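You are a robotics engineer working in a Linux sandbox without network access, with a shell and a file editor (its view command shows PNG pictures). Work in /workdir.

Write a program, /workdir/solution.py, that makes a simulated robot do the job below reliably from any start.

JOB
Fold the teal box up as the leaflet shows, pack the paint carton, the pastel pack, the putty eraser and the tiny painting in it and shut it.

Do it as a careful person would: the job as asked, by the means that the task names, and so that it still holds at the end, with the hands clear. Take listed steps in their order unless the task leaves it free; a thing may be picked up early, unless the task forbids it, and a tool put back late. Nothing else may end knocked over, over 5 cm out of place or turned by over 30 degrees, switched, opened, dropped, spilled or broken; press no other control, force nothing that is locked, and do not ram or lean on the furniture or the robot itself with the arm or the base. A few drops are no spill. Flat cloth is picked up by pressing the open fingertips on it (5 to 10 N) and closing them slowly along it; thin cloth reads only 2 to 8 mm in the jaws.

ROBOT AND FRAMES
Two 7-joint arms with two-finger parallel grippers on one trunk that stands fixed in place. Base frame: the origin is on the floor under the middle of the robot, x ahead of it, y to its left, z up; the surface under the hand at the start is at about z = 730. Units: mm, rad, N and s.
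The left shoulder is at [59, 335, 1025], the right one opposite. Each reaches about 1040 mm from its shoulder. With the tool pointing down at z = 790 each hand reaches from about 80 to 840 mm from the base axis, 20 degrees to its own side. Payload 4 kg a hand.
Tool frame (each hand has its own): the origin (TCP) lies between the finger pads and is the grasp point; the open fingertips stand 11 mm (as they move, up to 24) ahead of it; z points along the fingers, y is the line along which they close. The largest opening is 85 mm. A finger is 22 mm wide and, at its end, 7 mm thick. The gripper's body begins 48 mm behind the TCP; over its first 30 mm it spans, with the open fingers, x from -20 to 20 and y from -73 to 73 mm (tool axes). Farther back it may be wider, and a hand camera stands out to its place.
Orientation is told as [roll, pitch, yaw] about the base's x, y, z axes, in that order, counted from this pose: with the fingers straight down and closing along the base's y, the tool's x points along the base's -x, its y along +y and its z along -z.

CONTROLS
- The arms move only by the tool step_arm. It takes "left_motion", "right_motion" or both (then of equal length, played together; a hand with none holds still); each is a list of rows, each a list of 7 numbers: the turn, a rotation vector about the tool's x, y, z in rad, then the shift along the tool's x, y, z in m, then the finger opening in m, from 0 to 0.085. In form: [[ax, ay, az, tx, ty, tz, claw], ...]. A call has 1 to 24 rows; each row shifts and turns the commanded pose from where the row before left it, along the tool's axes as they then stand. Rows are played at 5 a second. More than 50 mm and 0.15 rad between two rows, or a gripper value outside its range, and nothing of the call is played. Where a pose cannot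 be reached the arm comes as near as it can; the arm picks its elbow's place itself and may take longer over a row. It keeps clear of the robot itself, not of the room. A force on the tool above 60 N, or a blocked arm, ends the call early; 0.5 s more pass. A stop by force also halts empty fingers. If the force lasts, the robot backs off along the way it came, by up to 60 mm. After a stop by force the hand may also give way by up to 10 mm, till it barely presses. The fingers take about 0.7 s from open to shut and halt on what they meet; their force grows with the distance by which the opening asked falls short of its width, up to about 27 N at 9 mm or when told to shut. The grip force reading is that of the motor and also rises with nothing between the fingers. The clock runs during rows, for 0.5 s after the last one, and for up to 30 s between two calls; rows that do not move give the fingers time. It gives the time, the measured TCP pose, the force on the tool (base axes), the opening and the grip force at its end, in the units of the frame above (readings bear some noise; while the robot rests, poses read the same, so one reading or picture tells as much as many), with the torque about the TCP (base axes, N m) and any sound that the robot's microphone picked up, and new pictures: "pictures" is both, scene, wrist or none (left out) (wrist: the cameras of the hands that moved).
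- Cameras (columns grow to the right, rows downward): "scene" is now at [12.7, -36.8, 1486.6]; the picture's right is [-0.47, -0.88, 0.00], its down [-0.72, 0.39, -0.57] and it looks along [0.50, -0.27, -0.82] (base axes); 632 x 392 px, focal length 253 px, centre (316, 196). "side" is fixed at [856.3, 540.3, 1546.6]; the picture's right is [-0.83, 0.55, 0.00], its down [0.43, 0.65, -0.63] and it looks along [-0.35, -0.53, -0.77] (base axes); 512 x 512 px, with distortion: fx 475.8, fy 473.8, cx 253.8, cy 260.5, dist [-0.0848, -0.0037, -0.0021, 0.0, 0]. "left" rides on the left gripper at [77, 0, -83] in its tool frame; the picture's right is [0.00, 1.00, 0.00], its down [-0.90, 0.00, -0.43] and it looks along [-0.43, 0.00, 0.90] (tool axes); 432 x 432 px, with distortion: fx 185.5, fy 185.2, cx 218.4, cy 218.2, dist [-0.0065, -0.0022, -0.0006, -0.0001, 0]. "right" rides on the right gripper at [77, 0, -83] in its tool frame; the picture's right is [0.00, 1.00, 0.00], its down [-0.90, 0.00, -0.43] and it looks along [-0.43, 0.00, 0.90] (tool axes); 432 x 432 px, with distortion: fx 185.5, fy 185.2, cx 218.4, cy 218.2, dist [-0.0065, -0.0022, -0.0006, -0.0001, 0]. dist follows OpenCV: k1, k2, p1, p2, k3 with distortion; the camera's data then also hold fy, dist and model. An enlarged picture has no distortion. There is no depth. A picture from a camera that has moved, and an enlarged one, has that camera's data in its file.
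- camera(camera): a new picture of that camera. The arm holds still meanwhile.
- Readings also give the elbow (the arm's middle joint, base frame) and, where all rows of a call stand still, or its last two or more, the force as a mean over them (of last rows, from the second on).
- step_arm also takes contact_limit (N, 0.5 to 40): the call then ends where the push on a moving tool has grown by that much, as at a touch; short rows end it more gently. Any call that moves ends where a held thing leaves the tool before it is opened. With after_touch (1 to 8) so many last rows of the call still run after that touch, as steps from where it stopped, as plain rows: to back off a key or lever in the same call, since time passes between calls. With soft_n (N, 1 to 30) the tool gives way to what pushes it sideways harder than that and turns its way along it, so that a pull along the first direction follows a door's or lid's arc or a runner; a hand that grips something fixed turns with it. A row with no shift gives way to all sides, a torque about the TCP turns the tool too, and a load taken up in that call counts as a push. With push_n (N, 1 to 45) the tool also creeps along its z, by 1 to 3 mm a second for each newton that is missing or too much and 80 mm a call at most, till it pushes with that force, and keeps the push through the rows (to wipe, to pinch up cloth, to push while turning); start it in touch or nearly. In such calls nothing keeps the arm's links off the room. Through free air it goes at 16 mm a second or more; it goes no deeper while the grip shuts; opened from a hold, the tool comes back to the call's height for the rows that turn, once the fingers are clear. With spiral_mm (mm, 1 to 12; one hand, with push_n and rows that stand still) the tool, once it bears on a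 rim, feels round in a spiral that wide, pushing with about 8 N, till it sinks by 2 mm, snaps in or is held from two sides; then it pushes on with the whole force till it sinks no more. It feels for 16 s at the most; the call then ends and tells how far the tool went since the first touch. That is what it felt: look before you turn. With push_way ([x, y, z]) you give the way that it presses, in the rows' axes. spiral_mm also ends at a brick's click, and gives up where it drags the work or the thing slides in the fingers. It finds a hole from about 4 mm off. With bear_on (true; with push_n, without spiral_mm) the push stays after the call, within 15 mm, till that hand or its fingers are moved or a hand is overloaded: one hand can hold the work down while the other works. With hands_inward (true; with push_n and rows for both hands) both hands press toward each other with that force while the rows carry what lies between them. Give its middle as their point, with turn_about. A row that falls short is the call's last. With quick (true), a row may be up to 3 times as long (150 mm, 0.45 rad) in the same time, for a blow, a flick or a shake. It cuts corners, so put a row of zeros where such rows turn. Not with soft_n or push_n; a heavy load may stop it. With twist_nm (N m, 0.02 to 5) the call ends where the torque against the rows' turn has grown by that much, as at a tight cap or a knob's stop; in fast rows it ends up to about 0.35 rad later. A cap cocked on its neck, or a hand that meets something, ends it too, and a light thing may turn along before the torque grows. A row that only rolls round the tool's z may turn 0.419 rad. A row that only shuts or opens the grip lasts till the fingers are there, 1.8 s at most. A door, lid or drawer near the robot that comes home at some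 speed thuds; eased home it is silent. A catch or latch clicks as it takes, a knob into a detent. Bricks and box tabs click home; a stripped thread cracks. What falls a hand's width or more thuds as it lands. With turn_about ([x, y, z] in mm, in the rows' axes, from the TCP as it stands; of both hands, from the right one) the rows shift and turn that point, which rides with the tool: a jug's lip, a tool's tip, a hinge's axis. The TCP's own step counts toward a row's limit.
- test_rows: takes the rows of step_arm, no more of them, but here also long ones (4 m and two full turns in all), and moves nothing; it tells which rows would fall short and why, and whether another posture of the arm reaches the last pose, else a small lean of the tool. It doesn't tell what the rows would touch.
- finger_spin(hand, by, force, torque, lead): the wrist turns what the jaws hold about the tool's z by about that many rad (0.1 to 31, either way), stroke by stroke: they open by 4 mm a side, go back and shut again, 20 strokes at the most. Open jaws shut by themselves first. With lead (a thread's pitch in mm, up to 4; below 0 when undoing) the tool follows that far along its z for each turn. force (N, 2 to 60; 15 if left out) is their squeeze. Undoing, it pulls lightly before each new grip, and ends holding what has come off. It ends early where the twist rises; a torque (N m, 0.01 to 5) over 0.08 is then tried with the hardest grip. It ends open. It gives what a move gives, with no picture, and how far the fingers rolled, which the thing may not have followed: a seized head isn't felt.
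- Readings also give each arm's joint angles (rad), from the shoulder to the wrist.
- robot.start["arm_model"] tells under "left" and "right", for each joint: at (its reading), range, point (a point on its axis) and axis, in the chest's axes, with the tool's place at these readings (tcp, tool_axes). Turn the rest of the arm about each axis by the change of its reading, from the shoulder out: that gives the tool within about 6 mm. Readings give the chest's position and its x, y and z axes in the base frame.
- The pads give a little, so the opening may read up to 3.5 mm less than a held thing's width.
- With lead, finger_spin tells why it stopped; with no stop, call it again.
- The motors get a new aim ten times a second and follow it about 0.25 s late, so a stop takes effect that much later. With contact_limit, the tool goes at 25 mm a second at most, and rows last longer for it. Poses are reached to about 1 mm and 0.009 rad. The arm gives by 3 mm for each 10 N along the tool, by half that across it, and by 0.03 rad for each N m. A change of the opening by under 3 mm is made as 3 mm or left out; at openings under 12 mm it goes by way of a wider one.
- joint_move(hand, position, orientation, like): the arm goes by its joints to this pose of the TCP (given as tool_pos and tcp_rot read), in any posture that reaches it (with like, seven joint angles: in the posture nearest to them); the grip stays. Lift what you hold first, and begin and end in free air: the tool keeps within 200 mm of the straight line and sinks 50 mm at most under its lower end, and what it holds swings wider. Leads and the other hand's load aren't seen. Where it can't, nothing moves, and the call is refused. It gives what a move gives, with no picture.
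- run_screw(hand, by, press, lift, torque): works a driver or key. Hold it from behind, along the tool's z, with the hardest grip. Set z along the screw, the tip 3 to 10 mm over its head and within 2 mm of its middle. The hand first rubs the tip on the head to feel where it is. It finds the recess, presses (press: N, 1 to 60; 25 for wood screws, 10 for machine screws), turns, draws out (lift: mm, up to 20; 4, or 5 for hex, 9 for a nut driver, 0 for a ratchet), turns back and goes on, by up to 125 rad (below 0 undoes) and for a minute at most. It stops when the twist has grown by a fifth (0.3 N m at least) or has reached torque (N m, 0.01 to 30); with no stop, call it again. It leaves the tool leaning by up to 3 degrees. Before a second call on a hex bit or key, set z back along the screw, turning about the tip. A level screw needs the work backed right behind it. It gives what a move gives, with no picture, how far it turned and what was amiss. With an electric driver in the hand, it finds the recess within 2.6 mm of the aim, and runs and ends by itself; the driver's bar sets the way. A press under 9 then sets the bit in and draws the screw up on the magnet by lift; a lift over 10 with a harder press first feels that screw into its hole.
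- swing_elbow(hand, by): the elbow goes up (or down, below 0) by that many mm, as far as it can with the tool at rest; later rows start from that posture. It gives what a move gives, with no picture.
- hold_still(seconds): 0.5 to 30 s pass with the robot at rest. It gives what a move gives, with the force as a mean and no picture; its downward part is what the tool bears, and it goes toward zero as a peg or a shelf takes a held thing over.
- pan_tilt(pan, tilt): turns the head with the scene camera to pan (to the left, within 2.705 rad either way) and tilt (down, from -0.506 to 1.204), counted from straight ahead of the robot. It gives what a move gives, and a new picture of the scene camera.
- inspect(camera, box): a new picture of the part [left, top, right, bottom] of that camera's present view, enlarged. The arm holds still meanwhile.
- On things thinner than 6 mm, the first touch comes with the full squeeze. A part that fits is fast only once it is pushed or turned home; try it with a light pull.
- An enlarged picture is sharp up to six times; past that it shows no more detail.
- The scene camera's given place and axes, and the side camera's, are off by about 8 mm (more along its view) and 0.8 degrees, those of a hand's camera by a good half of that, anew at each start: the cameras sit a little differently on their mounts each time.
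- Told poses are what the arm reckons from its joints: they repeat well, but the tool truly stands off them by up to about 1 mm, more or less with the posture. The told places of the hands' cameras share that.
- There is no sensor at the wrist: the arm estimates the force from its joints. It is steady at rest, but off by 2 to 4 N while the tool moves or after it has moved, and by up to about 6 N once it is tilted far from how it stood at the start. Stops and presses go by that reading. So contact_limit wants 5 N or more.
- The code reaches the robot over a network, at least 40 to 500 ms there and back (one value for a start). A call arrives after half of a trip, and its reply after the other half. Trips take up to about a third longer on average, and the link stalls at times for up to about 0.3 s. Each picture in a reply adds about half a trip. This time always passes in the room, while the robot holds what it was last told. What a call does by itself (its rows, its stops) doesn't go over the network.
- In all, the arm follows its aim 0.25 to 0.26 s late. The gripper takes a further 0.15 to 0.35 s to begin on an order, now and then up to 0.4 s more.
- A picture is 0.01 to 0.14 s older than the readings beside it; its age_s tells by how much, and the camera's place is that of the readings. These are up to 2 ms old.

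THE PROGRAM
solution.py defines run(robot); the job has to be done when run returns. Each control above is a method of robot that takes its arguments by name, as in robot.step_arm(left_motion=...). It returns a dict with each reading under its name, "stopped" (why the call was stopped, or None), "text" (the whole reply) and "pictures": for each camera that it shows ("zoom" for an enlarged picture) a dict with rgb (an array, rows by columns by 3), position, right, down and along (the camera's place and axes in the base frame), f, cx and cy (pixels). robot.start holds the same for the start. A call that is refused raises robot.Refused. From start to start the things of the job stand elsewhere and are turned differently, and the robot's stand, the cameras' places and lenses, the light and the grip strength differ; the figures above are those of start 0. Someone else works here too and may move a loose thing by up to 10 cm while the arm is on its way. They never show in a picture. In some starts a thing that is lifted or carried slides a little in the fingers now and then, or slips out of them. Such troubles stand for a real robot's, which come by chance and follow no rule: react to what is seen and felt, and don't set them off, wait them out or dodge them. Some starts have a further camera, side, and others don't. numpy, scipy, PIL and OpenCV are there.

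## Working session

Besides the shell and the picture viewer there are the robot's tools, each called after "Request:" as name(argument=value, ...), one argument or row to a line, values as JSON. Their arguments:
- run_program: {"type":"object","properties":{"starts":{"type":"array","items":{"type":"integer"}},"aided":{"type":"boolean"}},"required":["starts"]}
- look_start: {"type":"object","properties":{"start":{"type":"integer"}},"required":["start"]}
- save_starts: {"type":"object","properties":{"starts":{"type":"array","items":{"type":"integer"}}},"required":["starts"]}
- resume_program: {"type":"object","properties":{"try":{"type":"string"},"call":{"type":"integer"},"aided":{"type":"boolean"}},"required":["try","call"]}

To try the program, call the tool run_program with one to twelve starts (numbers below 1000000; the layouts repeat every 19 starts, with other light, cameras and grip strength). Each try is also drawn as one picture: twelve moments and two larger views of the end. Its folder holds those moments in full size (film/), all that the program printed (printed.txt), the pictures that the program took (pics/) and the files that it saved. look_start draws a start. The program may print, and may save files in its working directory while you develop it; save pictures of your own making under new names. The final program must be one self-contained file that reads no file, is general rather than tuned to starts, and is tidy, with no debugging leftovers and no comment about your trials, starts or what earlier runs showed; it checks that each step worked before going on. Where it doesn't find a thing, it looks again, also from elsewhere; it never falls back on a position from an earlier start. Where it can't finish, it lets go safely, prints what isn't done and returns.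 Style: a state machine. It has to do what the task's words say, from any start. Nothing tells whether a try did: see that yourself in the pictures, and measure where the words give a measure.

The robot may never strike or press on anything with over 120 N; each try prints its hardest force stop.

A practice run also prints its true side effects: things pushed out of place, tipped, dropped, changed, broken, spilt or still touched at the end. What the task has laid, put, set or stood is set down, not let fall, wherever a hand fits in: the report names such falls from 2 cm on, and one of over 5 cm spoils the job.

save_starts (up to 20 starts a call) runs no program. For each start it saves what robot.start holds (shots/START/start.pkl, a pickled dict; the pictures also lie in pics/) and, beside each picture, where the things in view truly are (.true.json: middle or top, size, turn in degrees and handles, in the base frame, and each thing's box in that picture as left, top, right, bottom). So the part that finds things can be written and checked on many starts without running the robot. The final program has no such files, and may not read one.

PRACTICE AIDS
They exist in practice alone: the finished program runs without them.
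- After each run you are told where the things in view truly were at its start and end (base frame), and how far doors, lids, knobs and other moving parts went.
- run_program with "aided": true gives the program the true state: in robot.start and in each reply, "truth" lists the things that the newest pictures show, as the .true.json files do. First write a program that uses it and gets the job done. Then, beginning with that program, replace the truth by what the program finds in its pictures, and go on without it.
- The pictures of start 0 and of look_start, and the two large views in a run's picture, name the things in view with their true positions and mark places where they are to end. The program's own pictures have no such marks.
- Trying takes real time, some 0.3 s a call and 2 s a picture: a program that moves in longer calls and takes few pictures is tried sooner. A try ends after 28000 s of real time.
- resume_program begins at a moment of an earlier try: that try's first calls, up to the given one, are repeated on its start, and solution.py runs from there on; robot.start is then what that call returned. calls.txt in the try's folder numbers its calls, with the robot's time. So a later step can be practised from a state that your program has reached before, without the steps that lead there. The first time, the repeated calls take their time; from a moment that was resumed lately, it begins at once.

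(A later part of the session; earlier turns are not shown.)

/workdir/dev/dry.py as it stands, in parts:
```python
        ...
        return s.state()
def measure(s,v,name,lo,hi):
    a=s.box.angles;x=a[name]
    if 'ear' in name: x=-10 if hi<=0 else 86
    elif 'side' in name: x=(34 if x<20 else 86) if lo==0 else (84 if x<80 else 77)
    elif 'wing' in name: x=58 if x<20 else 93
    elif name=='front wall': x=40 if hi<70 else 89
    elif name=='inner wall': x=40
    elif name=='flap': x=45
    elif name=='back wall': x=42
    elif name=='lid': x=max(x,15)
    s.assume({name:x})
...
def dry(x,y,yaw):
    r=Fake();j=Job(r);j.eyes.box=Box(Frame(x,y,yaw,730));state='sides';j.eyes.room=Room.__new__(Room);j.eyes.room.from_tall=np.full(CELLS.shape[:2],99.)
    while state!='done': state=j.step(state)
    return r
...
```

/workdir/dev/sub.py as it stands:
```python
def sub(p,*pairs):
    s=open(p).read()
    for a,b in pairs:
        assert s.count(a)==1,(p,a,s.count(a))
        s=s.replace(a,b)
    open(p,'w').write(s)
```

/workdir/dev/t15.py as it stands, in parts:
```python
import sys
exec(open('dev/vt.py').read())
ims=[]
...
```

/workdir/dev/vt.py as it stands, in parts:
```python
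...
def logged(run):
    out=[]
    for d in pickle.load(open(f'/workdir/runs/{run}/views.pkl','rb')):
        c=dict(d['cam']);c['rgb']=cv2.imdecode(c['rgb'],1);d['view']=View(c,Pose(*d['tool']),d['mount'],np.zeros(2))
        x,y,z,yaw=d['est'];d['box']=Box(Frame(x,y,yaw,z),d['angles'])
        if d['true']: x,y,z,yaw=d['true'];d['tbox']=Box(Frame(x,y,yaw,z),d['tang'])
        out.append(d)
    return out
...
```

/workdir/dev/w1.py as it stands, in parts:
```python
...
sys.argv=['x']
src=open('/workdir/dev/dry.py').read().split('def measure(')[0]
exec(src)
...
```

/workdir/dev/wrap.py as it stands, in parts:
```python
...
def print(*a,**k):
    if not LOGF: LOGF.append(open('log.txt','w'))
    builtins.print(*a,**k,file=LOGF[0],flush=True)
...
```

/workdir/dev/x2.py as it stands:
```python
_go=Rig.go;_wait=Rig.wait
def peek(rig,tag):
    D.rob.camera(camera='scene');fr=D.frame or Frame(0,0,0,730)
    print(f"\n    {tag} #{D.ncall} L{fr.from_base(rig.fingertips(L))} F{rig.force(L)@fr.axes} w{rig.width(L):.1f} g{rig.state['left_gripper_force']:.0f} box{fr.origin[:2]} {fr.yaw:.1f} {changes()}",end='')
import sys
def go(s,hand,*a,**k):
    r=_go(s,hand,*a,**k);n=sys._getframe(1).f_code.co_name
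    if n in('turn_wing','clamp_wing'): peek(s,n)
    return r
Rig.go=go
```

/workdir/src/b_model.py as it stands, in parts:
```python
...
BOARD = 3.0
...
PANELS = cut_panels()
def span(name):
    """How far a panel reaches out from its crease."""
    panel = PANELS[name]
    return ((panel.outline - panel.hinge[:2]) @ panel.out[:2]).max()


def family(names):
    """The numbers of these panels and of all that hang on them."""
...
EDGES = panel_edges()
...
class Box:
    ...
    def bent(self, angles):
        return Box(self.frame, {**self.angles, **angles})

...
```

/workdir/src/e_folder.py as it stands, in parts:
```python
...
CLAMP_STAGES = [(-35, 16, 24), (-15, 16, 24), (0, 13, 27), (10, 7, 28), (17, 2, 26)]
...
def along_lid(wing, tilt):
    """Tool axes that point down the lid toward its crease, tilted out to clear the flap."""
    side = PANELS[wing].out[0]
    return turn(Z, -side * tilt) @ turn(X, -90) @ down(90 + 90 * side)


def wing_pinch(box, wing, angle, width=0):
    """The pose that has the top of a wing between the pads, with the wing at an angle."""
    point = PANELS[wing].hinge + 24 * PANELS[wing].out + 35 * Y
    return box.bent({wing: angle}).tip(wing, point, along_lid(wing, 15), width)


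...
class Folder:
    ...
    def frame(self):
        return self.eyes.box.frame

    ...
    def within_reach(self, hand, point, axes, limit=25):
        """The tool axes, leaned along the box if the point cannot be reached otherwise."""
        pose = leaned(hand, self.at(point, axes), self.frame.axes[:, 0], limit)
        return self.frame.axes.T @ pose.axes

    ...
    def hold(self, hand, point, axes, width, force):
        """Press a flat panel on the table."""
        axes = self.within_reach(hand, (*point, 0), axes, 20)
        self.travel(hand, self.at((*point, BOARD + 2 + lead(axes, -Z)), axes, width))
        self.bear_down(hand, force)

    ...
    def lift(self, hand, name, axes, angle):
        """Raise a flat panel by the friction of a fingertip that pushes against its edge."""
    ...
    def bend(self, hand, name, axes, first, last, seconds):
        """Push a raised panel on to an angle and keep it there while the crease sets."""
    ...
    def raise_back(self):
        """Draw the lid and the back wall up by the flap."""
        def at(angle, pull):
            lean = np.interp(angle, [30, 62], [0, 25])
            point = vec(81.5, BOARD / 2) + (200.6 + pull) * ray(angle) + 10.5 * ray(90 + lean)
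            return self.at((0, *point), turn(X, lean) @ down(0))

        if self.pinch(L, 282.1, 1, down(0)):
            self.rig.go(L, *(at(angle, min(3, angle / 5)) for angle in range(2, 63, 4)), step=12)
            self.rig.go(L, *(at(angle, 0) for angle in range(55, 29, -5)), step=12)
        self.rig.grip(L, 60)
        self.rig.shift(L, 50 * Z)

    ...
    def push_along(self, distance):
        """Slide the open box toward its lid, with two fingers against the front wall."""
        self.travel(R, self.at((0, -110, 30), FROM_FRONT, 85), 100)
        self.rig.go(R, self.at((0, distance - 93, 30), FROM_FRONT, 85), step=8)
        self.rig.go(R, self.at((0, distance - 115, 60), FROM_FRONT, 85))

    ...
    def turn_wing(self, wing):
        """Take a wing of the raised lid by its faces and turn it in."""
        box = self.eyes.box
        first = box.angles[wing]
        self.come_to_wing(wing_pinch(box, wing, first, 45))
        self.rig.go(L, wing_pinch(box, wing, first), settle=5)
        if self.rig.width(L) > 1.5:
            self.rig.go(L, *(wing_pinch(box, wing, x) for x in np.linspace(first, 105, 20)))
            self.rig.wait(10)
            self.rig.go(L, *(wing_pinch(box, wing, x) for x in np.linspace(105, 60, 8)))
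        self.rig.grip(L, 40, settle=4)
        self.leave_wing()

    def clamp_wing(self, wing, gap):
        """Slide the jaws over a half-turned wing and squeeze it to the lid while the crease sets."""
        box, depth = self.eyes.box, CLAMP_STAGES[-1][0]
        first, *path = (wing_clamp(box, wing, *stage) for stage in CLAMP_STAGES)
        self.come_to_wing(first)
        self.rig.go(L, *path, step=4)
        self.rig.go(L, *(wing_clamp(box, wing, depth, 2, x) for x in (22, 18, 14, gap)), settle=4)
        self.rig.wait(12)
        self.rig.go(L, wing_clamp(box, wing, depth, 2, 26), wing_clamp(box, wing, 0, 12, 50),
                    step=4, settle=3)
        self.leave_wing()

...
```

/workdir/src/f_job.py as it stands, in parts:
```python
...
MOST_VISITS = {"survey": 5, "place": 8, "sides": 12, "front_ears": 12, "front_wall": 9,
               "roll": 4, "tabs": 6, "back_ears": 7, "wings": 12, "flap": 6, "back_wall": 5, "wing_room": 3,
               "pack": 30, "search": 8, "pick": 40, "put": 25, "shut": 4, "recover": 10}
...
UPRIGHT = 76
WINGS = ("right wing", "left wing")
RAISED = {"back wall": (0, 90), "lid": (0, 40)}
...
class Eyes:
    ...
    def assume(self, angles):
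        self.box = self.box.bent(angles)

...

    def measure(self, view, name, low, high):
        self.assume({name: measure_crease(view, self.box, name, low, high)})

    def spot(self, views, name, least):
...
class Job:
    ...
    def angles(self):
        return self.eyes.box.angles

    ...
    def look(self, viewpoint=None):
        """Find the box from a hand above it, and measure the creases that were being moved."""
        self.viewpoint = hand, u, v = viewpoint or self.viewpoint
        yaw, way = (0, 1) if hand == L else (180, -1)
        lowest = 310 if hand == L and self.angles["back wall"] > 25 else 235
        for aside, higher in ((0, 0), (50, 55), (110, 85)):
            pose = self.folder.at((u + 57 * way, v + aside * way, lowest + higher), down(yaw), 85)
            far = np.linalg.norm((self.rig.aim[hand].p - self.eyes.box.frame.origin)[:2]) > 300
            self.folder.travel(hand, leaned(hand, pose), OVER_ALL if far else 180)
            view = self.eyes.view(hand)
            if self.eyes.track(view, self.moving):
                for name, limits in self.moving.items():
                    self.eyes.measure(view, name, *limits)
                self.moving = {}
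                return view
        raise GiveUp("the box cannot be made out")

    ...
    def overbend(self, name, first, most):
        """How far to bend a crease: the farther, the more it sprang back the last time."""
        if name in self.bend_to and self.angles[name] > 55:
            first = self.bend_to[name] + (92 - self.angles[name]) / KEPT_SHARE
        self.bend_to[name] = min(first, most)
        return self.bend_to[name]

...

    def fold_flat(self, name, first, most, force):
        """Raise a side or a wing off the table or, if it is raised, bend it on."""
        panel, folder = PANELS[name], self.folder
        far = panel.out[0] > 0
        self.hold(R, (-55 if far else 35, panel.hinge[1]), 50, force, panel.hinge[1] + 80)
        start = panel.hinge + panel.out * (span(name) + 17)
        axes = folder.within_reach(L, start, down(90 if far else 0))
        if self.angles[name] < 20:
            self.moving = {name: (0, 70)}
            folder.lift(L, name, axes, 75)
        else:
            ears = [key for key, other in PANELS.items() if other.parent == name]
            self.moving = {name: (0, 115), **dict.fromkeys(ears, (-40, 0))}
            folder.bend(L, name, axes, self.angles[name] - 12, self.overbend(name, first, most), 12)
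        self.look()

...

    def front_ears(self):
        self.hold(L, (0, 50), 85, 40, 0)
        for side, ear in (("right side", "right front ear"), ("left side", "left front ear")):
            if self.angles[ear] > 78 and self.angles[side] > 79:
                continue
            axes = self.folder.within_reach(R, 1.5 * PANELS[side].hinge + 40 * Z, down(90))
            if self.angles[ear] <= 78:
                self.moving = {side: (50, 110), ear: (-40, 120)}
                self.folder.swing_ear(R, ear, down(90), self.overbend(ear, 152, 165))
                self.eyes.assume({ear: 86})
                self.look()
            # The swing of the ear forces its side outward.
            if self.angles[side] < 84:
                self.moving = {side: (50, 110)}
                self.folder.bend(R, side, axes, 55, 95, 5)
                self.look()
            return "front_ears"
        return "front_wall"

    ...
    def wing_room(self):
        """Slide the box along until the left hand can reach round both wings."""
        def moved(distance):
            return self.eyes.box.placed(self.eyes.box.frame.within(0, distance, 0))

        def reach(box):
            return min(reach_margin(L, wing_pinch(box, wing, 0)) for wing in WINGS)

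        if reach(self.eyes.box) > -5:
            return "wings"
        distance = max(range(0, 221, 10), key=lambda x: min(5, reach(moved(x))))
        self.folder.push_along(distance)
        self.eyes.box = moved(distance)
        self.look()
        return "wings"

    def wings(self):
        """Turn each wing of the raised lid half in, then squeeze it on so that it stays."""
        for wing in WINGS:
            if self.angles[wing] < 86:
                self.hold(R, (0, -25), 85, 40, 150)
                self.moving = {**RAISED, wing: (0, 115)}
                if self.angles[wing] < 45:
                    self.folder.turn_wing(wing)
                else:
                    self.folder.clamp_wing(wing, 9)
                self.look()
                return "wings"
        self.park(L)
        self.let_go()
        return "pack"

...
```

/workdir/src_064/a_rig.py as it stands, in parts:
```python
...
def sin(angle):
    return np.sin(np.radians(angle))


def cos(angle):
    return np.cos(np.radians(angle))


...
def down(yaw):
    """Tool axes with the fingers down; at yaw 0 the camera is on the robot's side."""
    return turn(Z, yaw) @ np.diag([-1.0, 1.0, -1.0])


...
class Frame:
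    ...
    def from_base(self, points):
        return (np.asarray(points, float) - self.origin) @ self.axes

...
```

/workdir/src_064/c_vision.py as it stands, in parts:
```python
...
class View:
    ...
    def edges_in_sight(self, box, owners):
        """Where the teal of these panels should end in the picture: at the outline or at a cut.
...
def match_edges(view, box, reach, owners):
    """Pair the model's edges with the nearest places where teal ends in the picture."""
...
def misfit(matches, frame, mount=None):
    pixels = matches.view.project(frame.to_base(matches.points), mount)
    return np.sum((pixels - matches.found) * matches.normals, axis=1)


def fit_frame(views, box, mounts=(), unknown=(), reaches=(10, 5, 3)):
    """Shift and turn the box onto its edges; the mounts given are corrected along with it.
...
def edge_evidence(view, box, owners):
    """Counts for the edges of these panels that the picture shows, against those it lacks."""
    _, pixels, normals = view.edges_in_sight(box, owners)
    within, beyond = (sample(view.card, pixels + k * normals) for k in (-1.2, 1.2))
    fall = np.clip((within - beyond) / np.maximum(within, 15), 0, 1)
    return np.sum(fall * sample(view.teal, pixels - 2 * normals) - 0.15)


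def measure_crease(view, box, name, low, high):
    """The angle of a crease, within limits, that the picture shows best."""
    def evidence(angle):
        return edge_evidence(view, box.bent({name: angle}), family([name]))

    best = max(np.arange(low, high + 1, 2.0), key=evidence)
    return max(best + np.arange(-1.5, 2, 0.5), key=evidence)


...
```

View /workdir/pics/t15.png

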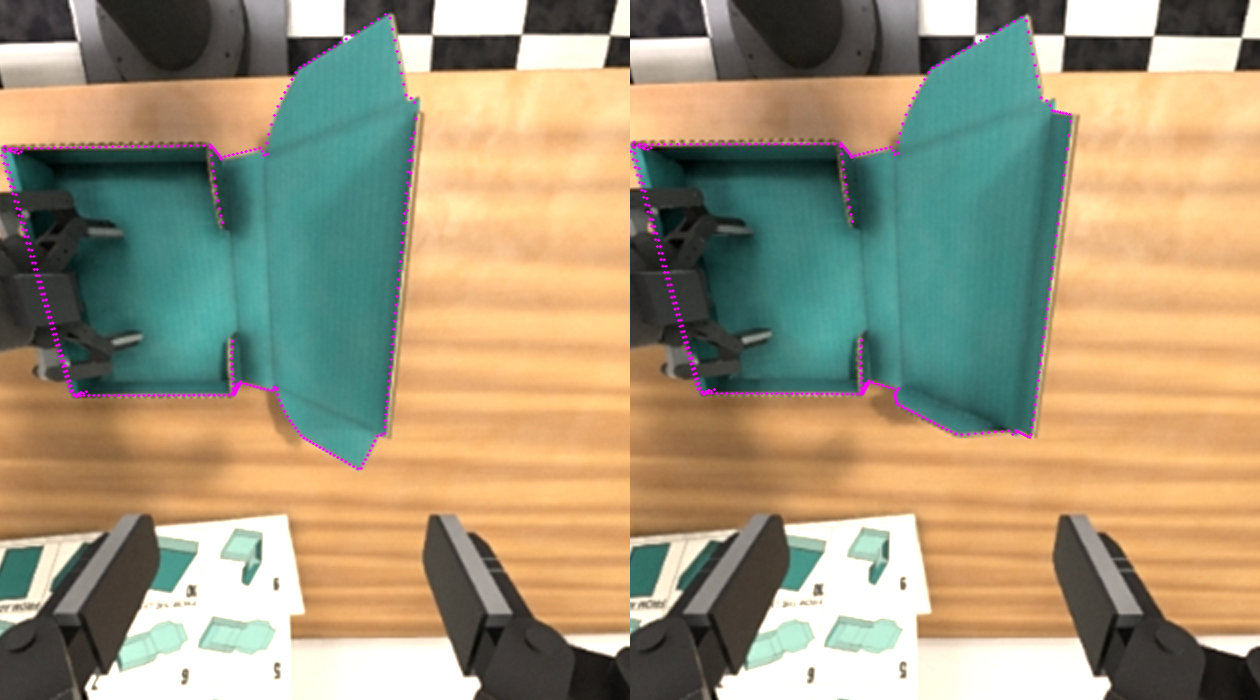

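```bash
cd /workdir; cat > dev/t16.py <<'E'
import sys
exec(open('dev/vt.py').read())
def meas(view,box,name,low,high,unknown=()):
    own=np.setdiff1d(family([name]),family(unknown))
    ev=lambda a:edge_evidence(view,box.bent({name:a}),own)
    best=max(np.arange(low,high+1,2.0),key=ev);return max(best+np.arange(-1.5,2,.5),key=ev)
for d in logged(sys.argv[1]):
    if d['state'] not in('wings','wing_room','back_wall') or d['tang'].get('back wall',0)<20: continue
    v=d['view'];box=d['box'].bent({'back wall':42,'lid':18,'flap':48});box,_=fit_frame([v],box,unknown=['back wall'])
    T=d['tang'];out=[]
    for scheme in range(2):
        b=box;mv={'back wall':(0,90),'lid':(0,40),'right wing':(0,115),'left wing':(0,115),'flap':(0,90)}
        if scheme==0:
            for i,(n,l) in enumerate(mv.items()): b=b.bent({n:meas(v,b,n,*l,list(mv)[i+1:])})
        else:
            b=b.bent({'left wing':T['left wing']})
            for n in('back wall','lid'): b=b.bent({n:meas(v,b,n,*mv[n],['flap','right wing']+['lid']*(n!='lid'))})
            for n in('right wing','flap'): b=b.bent({n:meas(v,b,n,*mv[n])})
        out.append([round(b.angles[n]) for n in mv])
    print(d['call'],d['hand'],[round(T[n]) for n in mv],*out)
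E
python3 dev/t16.py 066_start124
```

```text
295 right [81, 15, 0, 0, 48] [28, 42, -2, -2, -2] [28, 36, -2, 0, -2]
300 right [81, 14, 0, 0, 48] [28, 38, 56, -2, -2] [28, 30, -2, 0, -2]
303 left [81, 14, 0, 0, 48] [32, 21, 10, 10, 48] [32, 21, 10, 0, 48]
307 left [38, 14, 0, 0, 48] [32, 20, 12, 7, 48] [32, 20, 12, 0, 48]
322 left [39, 13, 60, 0, 37] [30, 26, 48, -1, 25] [30, 26, 48, 0, 27]
337 left [38, 13, 92, 0, 37] [29, 22, 81, 9, 40] [29, 24, 86, 0, 32]
353 left [36, 13, 94, 0, 37] [26, 24, 86, 6, 34] [26, 24, 86, 0, 32]
369 left [35, 12, 94, 0, 37] [23, 12, 64, 52, 92] [23, 26, 84, 0, 34]
384 left [34, 12, 94, 0, 37] [26, 25, 92, 2, 25] [26, 23, 88, 0, 32]
400 left [34, 12, 94, 0, 38] [23, 8, 62, 102, 74] [23, 26, 86, 0, 32]
```

```bash
cd /workdir; python3 - <<'E'
s=open('dev/t16.py').read()
s=s[:s.index("    T=d['tang']")]+'''    T=d['tang'];out=[];mv={'back wall':(0,90),'lid':(0,40),'right wing':(0,115),'left wing':(0,115),'flap':(0,90)}
    for scheme in range(3):
        b=box.bent({'left wing':T['left wing'],'lid':15.5})
        if scheme==0: b=b.bent({'back wall':meas(v,b,'back wall',0,90,['flap','right wing'])})
        if scheme==1:
            own=np.setdiff1d(family(['back wall']),family(['flap','right wing']))
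            _,bw,l=max((edge_evidence(v,b.bent({'back wall':bw,'lid':l}),own),bw,l) for bw in range(26,50) for l in range(6,24))
            b=b.bent({'back wall':bw,'lid':l})
        if scheme==2: b=b.bent({n:T[n] for n in('back wall','lid')})
        for n in('right wing','flap'): b=b.bent({n:meas(v,b,n,*mv[n])})
        out.append([round(b.angles[n]) for n in mv])
    print(d['call'],d['hand'],[round(T[n]) for n in mv],*out)
'''
open('dev/t16.py','w').write(s)
E
python3 dev/t16.py 066_start124
```

```text
295 right [81, 15, 0, 0, 48] [32, 16, 19, 0, -2] [30, 23, 10, 0, -2] [81, 15, -2, 0, 30]
300 right [81, 14, 0, 0, 48] [34, 16, 10, 0, -2] [32, 23, 0, 0, -2] [81, 14, -2, 0, 32]
303 left [81, 14, 0, 0, 48] [37, 16, 2, 0, 61] [38, 14, 2, 0, 92] [81, 14, 37, 0, 82]
307 left [38, 14, 0, 0, 48] [36, 16, 6, 0, 48] [37, 15, 6, 0, 48] [38, 14, 3, 0, 62]
322 left [39, 13, 60, 0, 37] [36, 16, 54, 0, 36] [39, 12, 56, 0, 39] [39, 13, 56, 0, 36]
337 left [38, 13, 92, 0, 37] [36, 16, 86, 0, 38] [35, 16, 86, 0, 38] [38, 13, 88, 0, 36]
353 left [36, 13, 94, 0, 37] [34, 16, 88, 0, 37] [33, 16, 88, 0, 37] [36, 13, 90, 0, 37]
369 left [35, 12, 94, 0, 37] [32, 16, 88, 0, 36] [32, 15, 88, 0, 38] [35, 12, 90, 0, 36]
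384 left [34, 12, 94, 0, 37] [31, 16, 90, 0, 36] [32, 14, 90, 0, 38] [34, 12, 91, 0, 36]
400 left [34, 12, 94, 0, 38] [31, 16, 89, 0, 36] [33, 13, 90, 0, 38] [34, 12, 91, 0, 37]
```

```bash
cd /workdir; cat > dev/t17.py <<'E'
import sys
exec(open('dev/t16.py').read().split('for d in logged')[0])
E=[]
for run in ['064_start115','064_start117','064_start120','064_start121','063_start106','063_start97','063_start100']:
  for d in logged(run):
    mv=d.get('unknown') or {}
    s=[n for n in mv if 'side' in n]
    if len(mv)<2 or not s: continue
    n=s[0];v=d['view'];box,_=max((fit_frame([v],d['box'],unknown=x) for x in((),list(mv))),key=lambda f:f[1])
    E.append([meas(v,box,n,*mv[n])-d['tang'][n],meas(v,box,n,*mv[n],[k for k in mv if k!=n])-d['tang'][n]])
E=np.array(E);print(len(E),E.mean(0),E.std(0),np.abs(E).max(0))
E
python3 dev/t17.py
```

```text
28 [-0.64 -0.52] [0.9  0.69] [2.6 2.1]
```

```bash
cd /workdir; python3 - <<'E'
exec(open('dev/sub.py').read())
sub('src/c_vision.py',('''def measure_crease(view, box, name, low, high):
    """The angle of a crease, within limits, that the picture shows best."""
    def evidence(angle):
        return edge_evidence(view, box.bent({name: angle}), family([name]))
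''','''def measure_crease(view, box, name, low, high, unknown):
    """The angle of a crease, within limits, that the picture shows best."""
    owners = np.setdiff1d(family([name]), family(unknown))

    def evidence(angle):
        return edge_evidence(view, box.bent({name: angle}), owners)
'''))
sub('src/e_folder.py',('24 * PANELS[wing].out + 35 * Y','27 * PANELS[wing].out + 35 * Y'),('along_lid(wing, 15)','along_lid(wing, 17)'),
('np.linspace(first, 105, 20)','np.linspace(first, 98, 20)'),('np.linspace(105, 60, 8)','np.linspace(98, 58, 8)'),
('''    def clamp_wing(self, wing, gap):
        """Slide the jaws over a half-turned wing and squeeze it to the lid while the crease sets."""
        box, depth = self.eyes.box, CLAMP_STAGES[-1][0]
''','''    def clamp_wing(self, wing, angle):
        """Slide the jaws over a half-turned wing, and squeeze it to the lid till it has set."""
        box, depth = self.eyes.box, CLAMP_STAGES[-1][0]
        gap = ((depth - 1) * sin(angle) + BOARD / 2) / -cos(angle)
'''))
sub('src/f_job.py',('''    def measure(self, view, name, low, high):
        self.assume({name: measure_crease(view, self.box, name, low, high)})
''','''    def measure(self, view, name, low, high, unknown):
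        """Measure a crease, paying no heed to other end panels whose angle is unknown."""
        ends = [other for other in unknown if other != name and len(family([other])) == 1]
        self.assume({name: measure_crease(view, self.box, name, low, high, ends)})
'''),('self.eyes.measure(view, name, *limits)','self.eyes.measure(view, name, *limits, self.moving)'),
('''        if reach(self.eyes.box) > -5:
            return "wings"
        distance = max(range(0, 221, 10), key=lambda x: min(5, reach(moved(x))))
        self.folder.push_along(distance)
        self.eyes.box = moved(distance)
        self.look()
        return "wings"
''','''        distance = max(range(0, 211, 10), key=lambda x: min(0, reach(moved(x))))
        if distance:
            self.folder.push_along(distance)
            self.eyes.box = moved(distance)
        self.moving = {"back wall": (20, 60), "flap": (10, 90)}
        return "wings"
'''),('''            if self.angles[wing] < 86:
                self.hold(R, (0, -25), 85, 40, 150)
                self.moving = {**RAISED, wing: (0, 115)}
                if self.angles[wing] < 45:
                    self.folder.turn_wing(wing)
                else:
                    self.folder.clamp_wing(wing, 9)
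''','''            if self.angles[wing] < 81:
                self.hold(R, (0, -25), 85, 40, 150)
                self.moving = {"back wall": (20, 60), wing: (0, 115), "flap": (10, 90)}
                if self.angles[wing] < 42:
                    self.folder.turn_wing(wing)
                else:
                    self.folder.clamp_wing(wing, self.overbend(wing, 156, 164))
'''))
s=open('src/f_job.py').read()
a=s.index('    def fold_flat(');b=s.index('    def front_ears(')
s=s[:a]+'''    def fold_side(self, name):
        """Raise a side off the table or, if it is raised, bend it on."""
        panel, folder = PANELS[name], self.folder
        far = panel.out[0] > 0
        self.hold(R, (-55 if far else 35, 0), 50, 42, 80)
        start = panel.hinge + panel.out * (span(name) + 17)
        axes = folder.within_reach(L, start, down(90 if far else 0))
        if self.angles[name] < 20:
            self.moving = {name: (0, 70)}
            folder.lift(L, name, axes, 75)
        else:
            ears = [key for key, other in PANELS.items() if other.parent == name]
            self.moving = {name: (0, 115), **dict.fromkeys(ears, (-40, 0))}
            folder.bend(L, name, axes, self.angles[name] - 12, self.overbend(name, 147, 156), 12)
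        self.look()

    def sides(self):
        for name in ("right side", "left side"):
            if self.angles[name] < 78:
                self.fold_side(name)
                return "sides"
        return "front_ears"

'''+s[b:]
open('src/f_job.py','w').write(s)
sub('dev/dry.py',("def measure(s,v,name,lo,hi):","def measure(s,v,name,lo,hi,_):"))
E
python3 dev/dry.py "[(363,24,0),(406,-19,0),(413,138,-10),(450,65,0),(496,131,0),(542,66,0),(446,33,0),(462,98,0)]" 330
SNAP=runs/066_start124/snap_0295_wing_room.bin ./build.sh dev "$(cat dev/x2.py)
MAXV=8"; grep -c . runs/066_start124/calls.txt; sed -n '1,2p;66,68p' runs/066_start124/calls.txt
```

```text
(363, 24, 0) el-273 
(406, -19, 0) el-278 
(413, 138, -10) el-236 
(450, 65, 0) el-238 
(496, 131, 0) el-227 
(542, 66, 0) el-235 
(446, 33, 0) el-253 
(462, 98, 0) el-237 
400
1 1.2 s step_arm
2 1.9 s step_arm
66 152.7 s step_arm
67 156.7 s step_arm
68 156.8 s camera
```

Request:
resume_program(
  try="066_start124",
  call=295,
  aided=true,
)

```text
start 124: the program ran to its end; ended at 1101 s after 179 calls; force stops 0; side effects: none; picture: runs/067_start124/film.png
truly, at the start (base frame, mm): teal box middle [485.0, -21.0, 731.0], turned 4.0 degrees; paint carton middle [447.0, -363.0, 740.0], turned 146.0 degrees; teal box inside top [485.0, -19.0, 733.0], turned 4.0 degrees; pastel pack middle [601.0, -255.0, 739.0], turned 96.0 degrees; putty eraser middle [328.0, -189.0, 738.0], turned -65.0 degrees; tiny painting middle [424.0, -265.0, 738.0], turned 17.0 degrees; teal box left back ear middle [353.0, 76.0, 731.0], turned to 0.0 degrees (shut 90.0, open 0.0); teal box left side middle [360.0, -29.0, 731.0], turned to 0.0 degrees (shut 90.0, open 0.0); teal box back wall middle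 [478.0, 85.0, 731.0], turned to -0.0 degrees (shut 90.0, open 0.0); teal box left lid wing middle [356.0, 181.0, 731.0], turned to 0.0 degrees (shut 90.0, open 0.0); teal box left front ear middle [367.0, -136.0, 731.0], turned to -0.0 degrees (shut 90.0, open 0.0); teal box lid middle [472.0, 185.0, 731.0], turned to 0.0 degrees (shut 90.0, open 0.0); teal box front wall middle [492.0, -126.0, 731.0], turned to -0.0 degrees (shut 90.0, open 0.0); teal box wall top middle [494.0, -153.0, 731.0], turned to -0.0 degrees (shut 90.0, open 0.0); teal box right back ear middle [603.0, 93.0, 731.0], turned to 0.0 degrees (shut 90.0, open 0.0); teal box right side middle [611.0, -12.0, 731.0], turned to 0.0 degrees (shut 90.0, open 0.0)
truly, at the end (base frame, mm): teal box middle [454.0, 111.0, 731.0], turned -2.0 degrees; teal box inside top [454.0, 112.0, 733.0], turned -2.0 degrees; pastel pack middle [454.0, 92.0, 742.0], turned 88.0 degrees; teal box wall top middle [451.0, 32.0, 780.0], turned to 85.9 degrees (shut 90.0, open 0.0); teal box front wall middle [451.0, 29.0, 756.0], turned to 89.4 degrees (shut 90.0, open 0.0); teal box inner wall middle [451.0, 36.0, 756.0], turned to 93.5 degrees (shut 90.0, open 0.0); teal box lid flap middle [452.0, 40.0, 756.0], turned to 85.5 degrees (shut 90.0, open 0.0); teal box left front ear middle [379.0, 35.0, 756.0], turned to 89.6 degrees (shut 90.0, open 0.0); teal box lid middle [454.0, 118.0, 778.0], turned to 93.9 degrees (shut 90.0, open 0.0); teal box right side middle [555.0, 108.0, 756.0], turned to 89.4 degrees (shut 90.0, open 0.0); teal box right lid wing middle [551.0, 112.0, 759.0], turned to 89.9 degrees (shut 90.0, open 0.0); teal box left side middle [352.0, 114.0, 756.0], turned to 89.4 degrees (shut 90.0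, open 0.0); teal box left lid wing middle [356.0, 118.0, 759.0], turned to 87.8 degrees (shut 90.0, open 0.0); teal box back wall middle [456.0, 193.0, 756.0], turned to 87.4 degrees (shut 90.0, open 0.0); teal box right back ear middle [531.0, 187.0, 756.0], turned to 89.4 degrees (shut 90.0, open 0.0); teal box left back ear middle [381.0, 191.0, 756.0], turned to 89.4 degrees (shut 90.0, open 0.0)
truly, parts that move: teal box left back ear turns from 90 (shut) to 0 (open) degrees: 0 at the start, 0 to 90.1 on the way, 89.4 at the end; teal box left side turns from 90 (shut) to 0 (open) degrees: 0 at the start, 0 to 89.4 on the way, 89.4 at the end; teal box back wall turns from 90 (shut) to 0 (open) degrees: -0 at the start, -0.1 to 90.5 on the way, 87.4 at the end; teal box left lid wing turns from 90 (shut) to 0 (open) degrees: 0 at the start, 0 to 143.4 on the way, 87.8 at the end; teal box left front ear turns from 90 (shut) to 0 (open) degrees: -0 at the start, -0 to 89.6 on the way, 89.6 at the end; teal box lid turns from 90 (shut) to 0 (open) degrees: 0 at the start, -0.5 to 93.9 on the way, 93.9 at the end; teal box front wall turns from 90 (shut) to 0 (open) degrees: -0 at the start, -0 to 89.4 on the way, 89.4 at the end; teal box wall top turns from 90 (shut) to 0 (open) degrees: -0 at the start, -0 to 88.3 on the way, 85.9 at the end
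END done #474 t1100 LBE=89 LS=89 BW=87 LWg=88 LFE=90 LID=94 FW=89 WT=86 RBE=89 RS=89 FL=86 IW=94 RFE=90 RWg=90 | survey1 place2 sides5 front_ears3 front_wall3 roll1 tabs1 back_ears3 flap3 back_wall2 wing_room1 wings5 pack6 pick6 put5 shut1 | stops 1
```

```bash
cd /workdir; cut -c1-190 runs/067_start124/log.txt | grep -v "^==" | grep -v "come_to" | head -56
```

```text
   push_along #298 l [ -9.9 404.7 259.3] F[ 3.2  0.1 -2. ] w85 el470 | r [ -0.5 -65.9  59.7] F[-1.6 -0.7  1.7] w85 el-101 | 
  #301 sh 0.83 mv [-1.   0.7] err [ 0.1 -0. ] 0.3 | LBE=87 LS=89 BW=38 LFE=90 LID=14 FW=89 WT=88 RBE=88 RS=89 FL=48 IW=91 RFE=90 | BW 37/38 FL 61/48
  #305 sh 0.67 mv [0.8 0.2] err [ 0.7 -0.1] 0.3 |  |
    turn_wing #310 L[123.  187.  116.9] F[ 1.3  0.  -1.6] w2.9 g29 box[455.4 116.6] -1.3 
    turn_wing #312 L[ 95.3 165.4 134.8] F[ 7.9  1.7 -0.8] w4.4 g30 box[454.8 117.6] -0.8 BW=40 LID=12 FL=46 RWg=94
    turn_wing #315 L[110.4 168.2 132.5] F[-2.7  3.7 -0.2] w3.1 g28 box[454.6 117.6] -0.9 RWg=58
  #320 sh 0.70 mv [-1.1  1.1] err [0.1 0.2] 0.5 |  | BW 36/39 RWg 49/58? FL 44/46
    clamp_wing #325 L[ 90.7 173.7 116.7] F[ 4.8 -0.  -1.4] w28.3 g0 box[454.6 117.4] -0.9 BW=37 LID=14 RWg=123
    clamp_wing #327 L[ 89.6 180.3 112. ] F[3.1 1.1 0.2] w12.5 g6 box[454.6 117.4] -0.9 RWg=151
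    clamp_wing #330 L[106.3 168.8 121.9] F[ 2.2  2.7 -0.2] w61.9 g0 box[454.4 117.4] -0.9 RWg=90
  #335 sh 0.72 mv [-0.2  0.4] err [-0.   0.6] 0.5 |  | BW 36/38 RWg 86/90? FL 46/46
    turn_wing #339 L[-125.2  187.8  116.6] F[ 0.5  1.2 -1.8] w2.9 g29 box[454.6 117.4] -0.9 
    turn_wing #341 L[-93.7 166.1 133.4] F[5.  0.4 0. ] w3.1 g29 box[454.4 117.4] -0.9 LWg=97
    turn_wing #344 L[-112.5  169.5  131.4] F[-0.7 -3.4 -1.4] w2.9 g28 box[454.2 117.4] -0.8 LWg=58
  #349 sh 0.53 mv [-0.1 -1. ] err [ 0.1 -0.3] 0.4 |  | BW 35/37 LWg 56/58? FL 47/46
    clamp_wing #353 L[-95.3 174.1 114.6] F[-2.5  0.7  0.7] w28.3 g0 box[454.6 117.2] -1.1 LWg=120
    clamp_wing #355 L[-94.1 181.6 109. ] F[-1.9 -0.8 -0.7] w12.7 g8 box[454.6 117.2] -1.1 LWg=142
    clamp_wing #358 L[-110.8  169.2  119.9] F[ 1.8 -0.7 -0.5] w61.9 g0 box[455.2 117.4] -1.4 BW=40 LWg=86
  #362 sh 0.63 mv [ 1.3 -4. ] err [ 0.7 -4.4] 0.2 |  | BW 36/40 LWg 84/86? FL 46/45
  #368 sh 0.82 mv [-0.5  1. ] err [ 1.7 -0.7] 0.1 |  | BW 30/39 LID 16/13
   STOP 375 stopped in row 8 (right hand): the held thing left the tool; the commanded pose is now the measured one

  #377 sh 0.87 mv [-0.2 -0.1] err [ 1.5 -0.7] 0.2 |  | BW 30/39 LID 16/13
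  #394 sh 0.82 mv [0.1 0.2] err [ 1.6 -0.6] 0.2 |  | BW 30/39 LID 16/13 [paint  q0.84 off[2.  1.6] e[-3.2 -1.3] -0]
  #409 sh 0.81 mv [-0.  -0.2] err [ 1.5 -0.7] 0.2 |  | BW 30/39 LID 16/13 [paint  q0.83 off[1.9 2.1] e[-3.  -0.9] 0] [pastel q0.89 off[ 1.  -0.5] e[0.  0.1] -0]
  #424 sh 0.83 mv [-0.  -0.1] err [ 1.5 -0.8] 0.1 |  | BW 30/39 LID 16/13 [paint  q0.83 off[2.  1.6] e[-3.  -0.4] 0] [pastel q0.73 off[-0.5 -0. ] e[ 1.6 -0.4] 0] [putty  q0.58 off[1.5 0.5] e
  #439 sh 0.81 mv [-0.1  0.1] err [ 1.4 -0.7] 0.1 |  | BW 30/39 LID 15/13 [paint  q0.85 off[0.9 2. ] e[-2.1 -1. ] -0] [pastel q0.55 off[-0.5  0.5] e[ 1.5 -1. ] 2] [putty  q0.54 off[0.9 3. ] 
    push_back #445 l [ 0.7 83.9 59.8] F[0.1 2.4 1.4] w0 el640 | r [ -0.1 -93.3  37.7] F[ 0.6 -2.2  2. ] w0 el-75 | LBE=89 BW=86 LID=22 RBE=89 [-1.3  0.3]
     roll_lid #448 l [-0.2 47.4 58.3] F[ 2.1  2.4 -0.7] w82 el423 | r [ -0.4 -93.1  37.9] F[ 0.6 -2.7  2.6] w0 el-75 | BW=90 LID=69 [-1.   0.7]
  #453 sh 0.89 mv [-0.9 -1.3] err [0.4 0.7] 0.1 | LWg=87 | LID 68/69
    tuck_flap #464 l [ 0.  44.7 45.4] F[2.9 0.9 1.2] w78 el296 | r [  0.1 -92.1  53.5] F[0.2 0.4 1.3] w0 el-3 | BW=87 LID=92 FL=88 [-0.4 -1.9]
    press_lid #470 l [ -0.3  64.9 104.4] F[ 1.4  0.7 -1.9] w77 el314 | r [  0.8 -55.3 109.4] F[-0.3  0.3  2.1] w0 el-10 | 
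  #473 sh 0.76 mv [ 1.  -1.7] err [1.3 0.2] 0.1 | LID=94 WT=86 FL=86 IW=94 | LID 91/94
END done #474 t1100 LBE=89 LS=89 BW=87 LWg=88 LFE=90 LID=94 FW=89 WT=86 RBE=89 RS=89 FL=86 IW=94 RFE=90 RWg=90
```

```bash
cd /workdir
cat > dev/t18.py <<'E'
import sys
exec(open('dev/vt.py').read())
ims=[]
for a in sys.argv[1:]:
    run,c=a.split(':');d=[d for d in logged(run) if d['call']>=int(c)][0];v=d['view'];unk=list(d.get('unknown') or [])
    im=cv2.resize(v.camera['rgb'][:,:,::-1],None,fx=2,fy=2,interpolation=cv2.INTER_CUBIC);im=np.clip(im*1.4,0,255).astype(np.uint8)
    for names in((),unk):
        box,sh=fit_frame([v],d['box'],unknown=names);print(a,len(names),round(sh,2),d['tbox'].frame.from_base(box.frame.origin)[:2],round(box.frame.yaw-d['tbox'].frame.yaw,2))
    own=np.setdiff1d(EDGES.owner,family(unk));m=match_edges(v,box,3,own);e=misfit(m,box.frame);print(len(e),m.expected)
    for p in v.edges_in_sight(box,own)[1]: cv2.circle(im,tuple(int(x) for x in ((p+.5)*2-.5)*16),12,(255,0,255),-1,cv2.LINE_AA,4)
    for p,x in zip(m.found,e): cv2.circle(im,tuple(int(x) for x in ((p+.5)*2-.5)*16),20,(0,255,0) if abs(x)<1.2 else (0,0,255),-1,cv2.LINE_AA,4)
    ims.append(im[0:520,40:700])
cv2.imwrite('pics/t15.png',np.hstack(ims))
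E
python3 dev/t18.py 067_start124:349 067_start124:362
```

```text
067_start124:349 0 0.51 [0.22 3.3 ] 0.39
067_start124:349 3 0.55 [ 0.14 -0.33] 0.39
104 132
067_start124:362 0 0.61 [ 0.68 -4.36] 0.24
067_start124:362 3 0.58 [ 0.48 -0.74] 0.67
93 135
```

View /workdir/pics/t15.png

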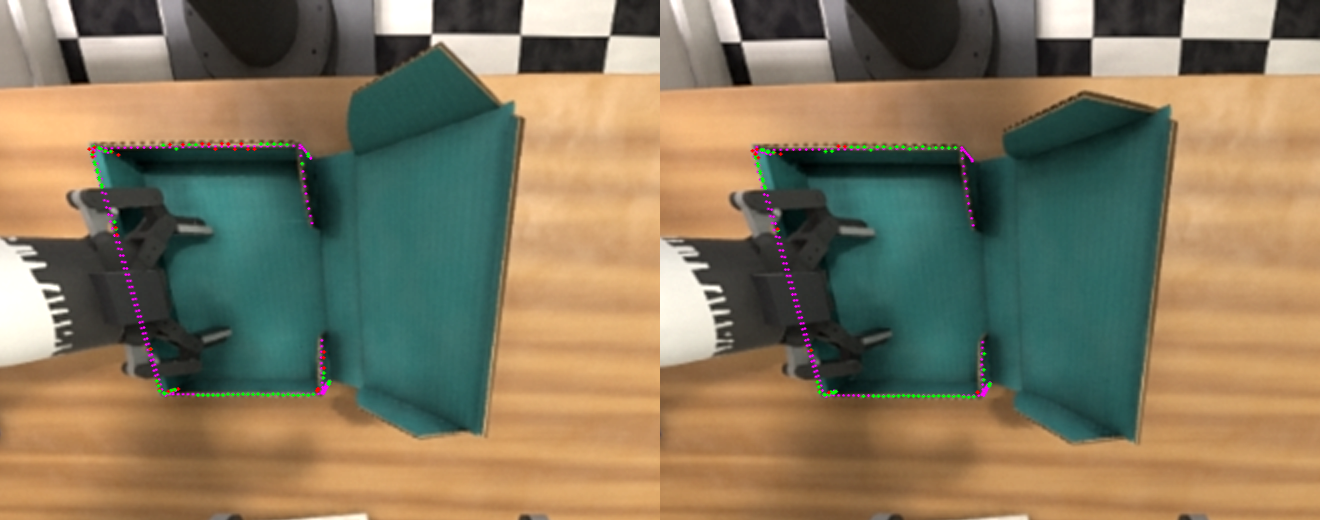

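```bash
cd /workdir && ls && wc -l src/* && cat build.sh
```

```text
build.sh
dev
fallback_065.py
info.py
info2.py
mont.py
pics
rect.py
runs
shots
solution.py
src
src_050
src_057
src_062
src_064
start0
  276 src/a_rig.py
  152 src/b_model.py
  273 src/c_vision.py
  178 src/d_room.py
  389 src/e_folder.py
  101 src/e_packer.py
  516 src/f_job.py
 1885 total
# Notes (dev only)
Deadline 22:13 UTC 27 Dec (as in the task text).
#!/bin/bash
# build.sh final | dev [python lines] ; SNAP=file resumes
cd /workdir
if [ "$1" = final ]; then cat src/*.py > solution.py; else
cat src/*.py dev/wrap.py > solution.py; echo "$2" >> solution.py
[ -n "$SNAP" ] && echo "RESUME='$(base64 -w0 $SNAP)'" >> solution.py; fi
python3 -c "import ast;ast.parse(open('solution.py').read())" && python3 -c "exec(open('solution.py').read())"
```

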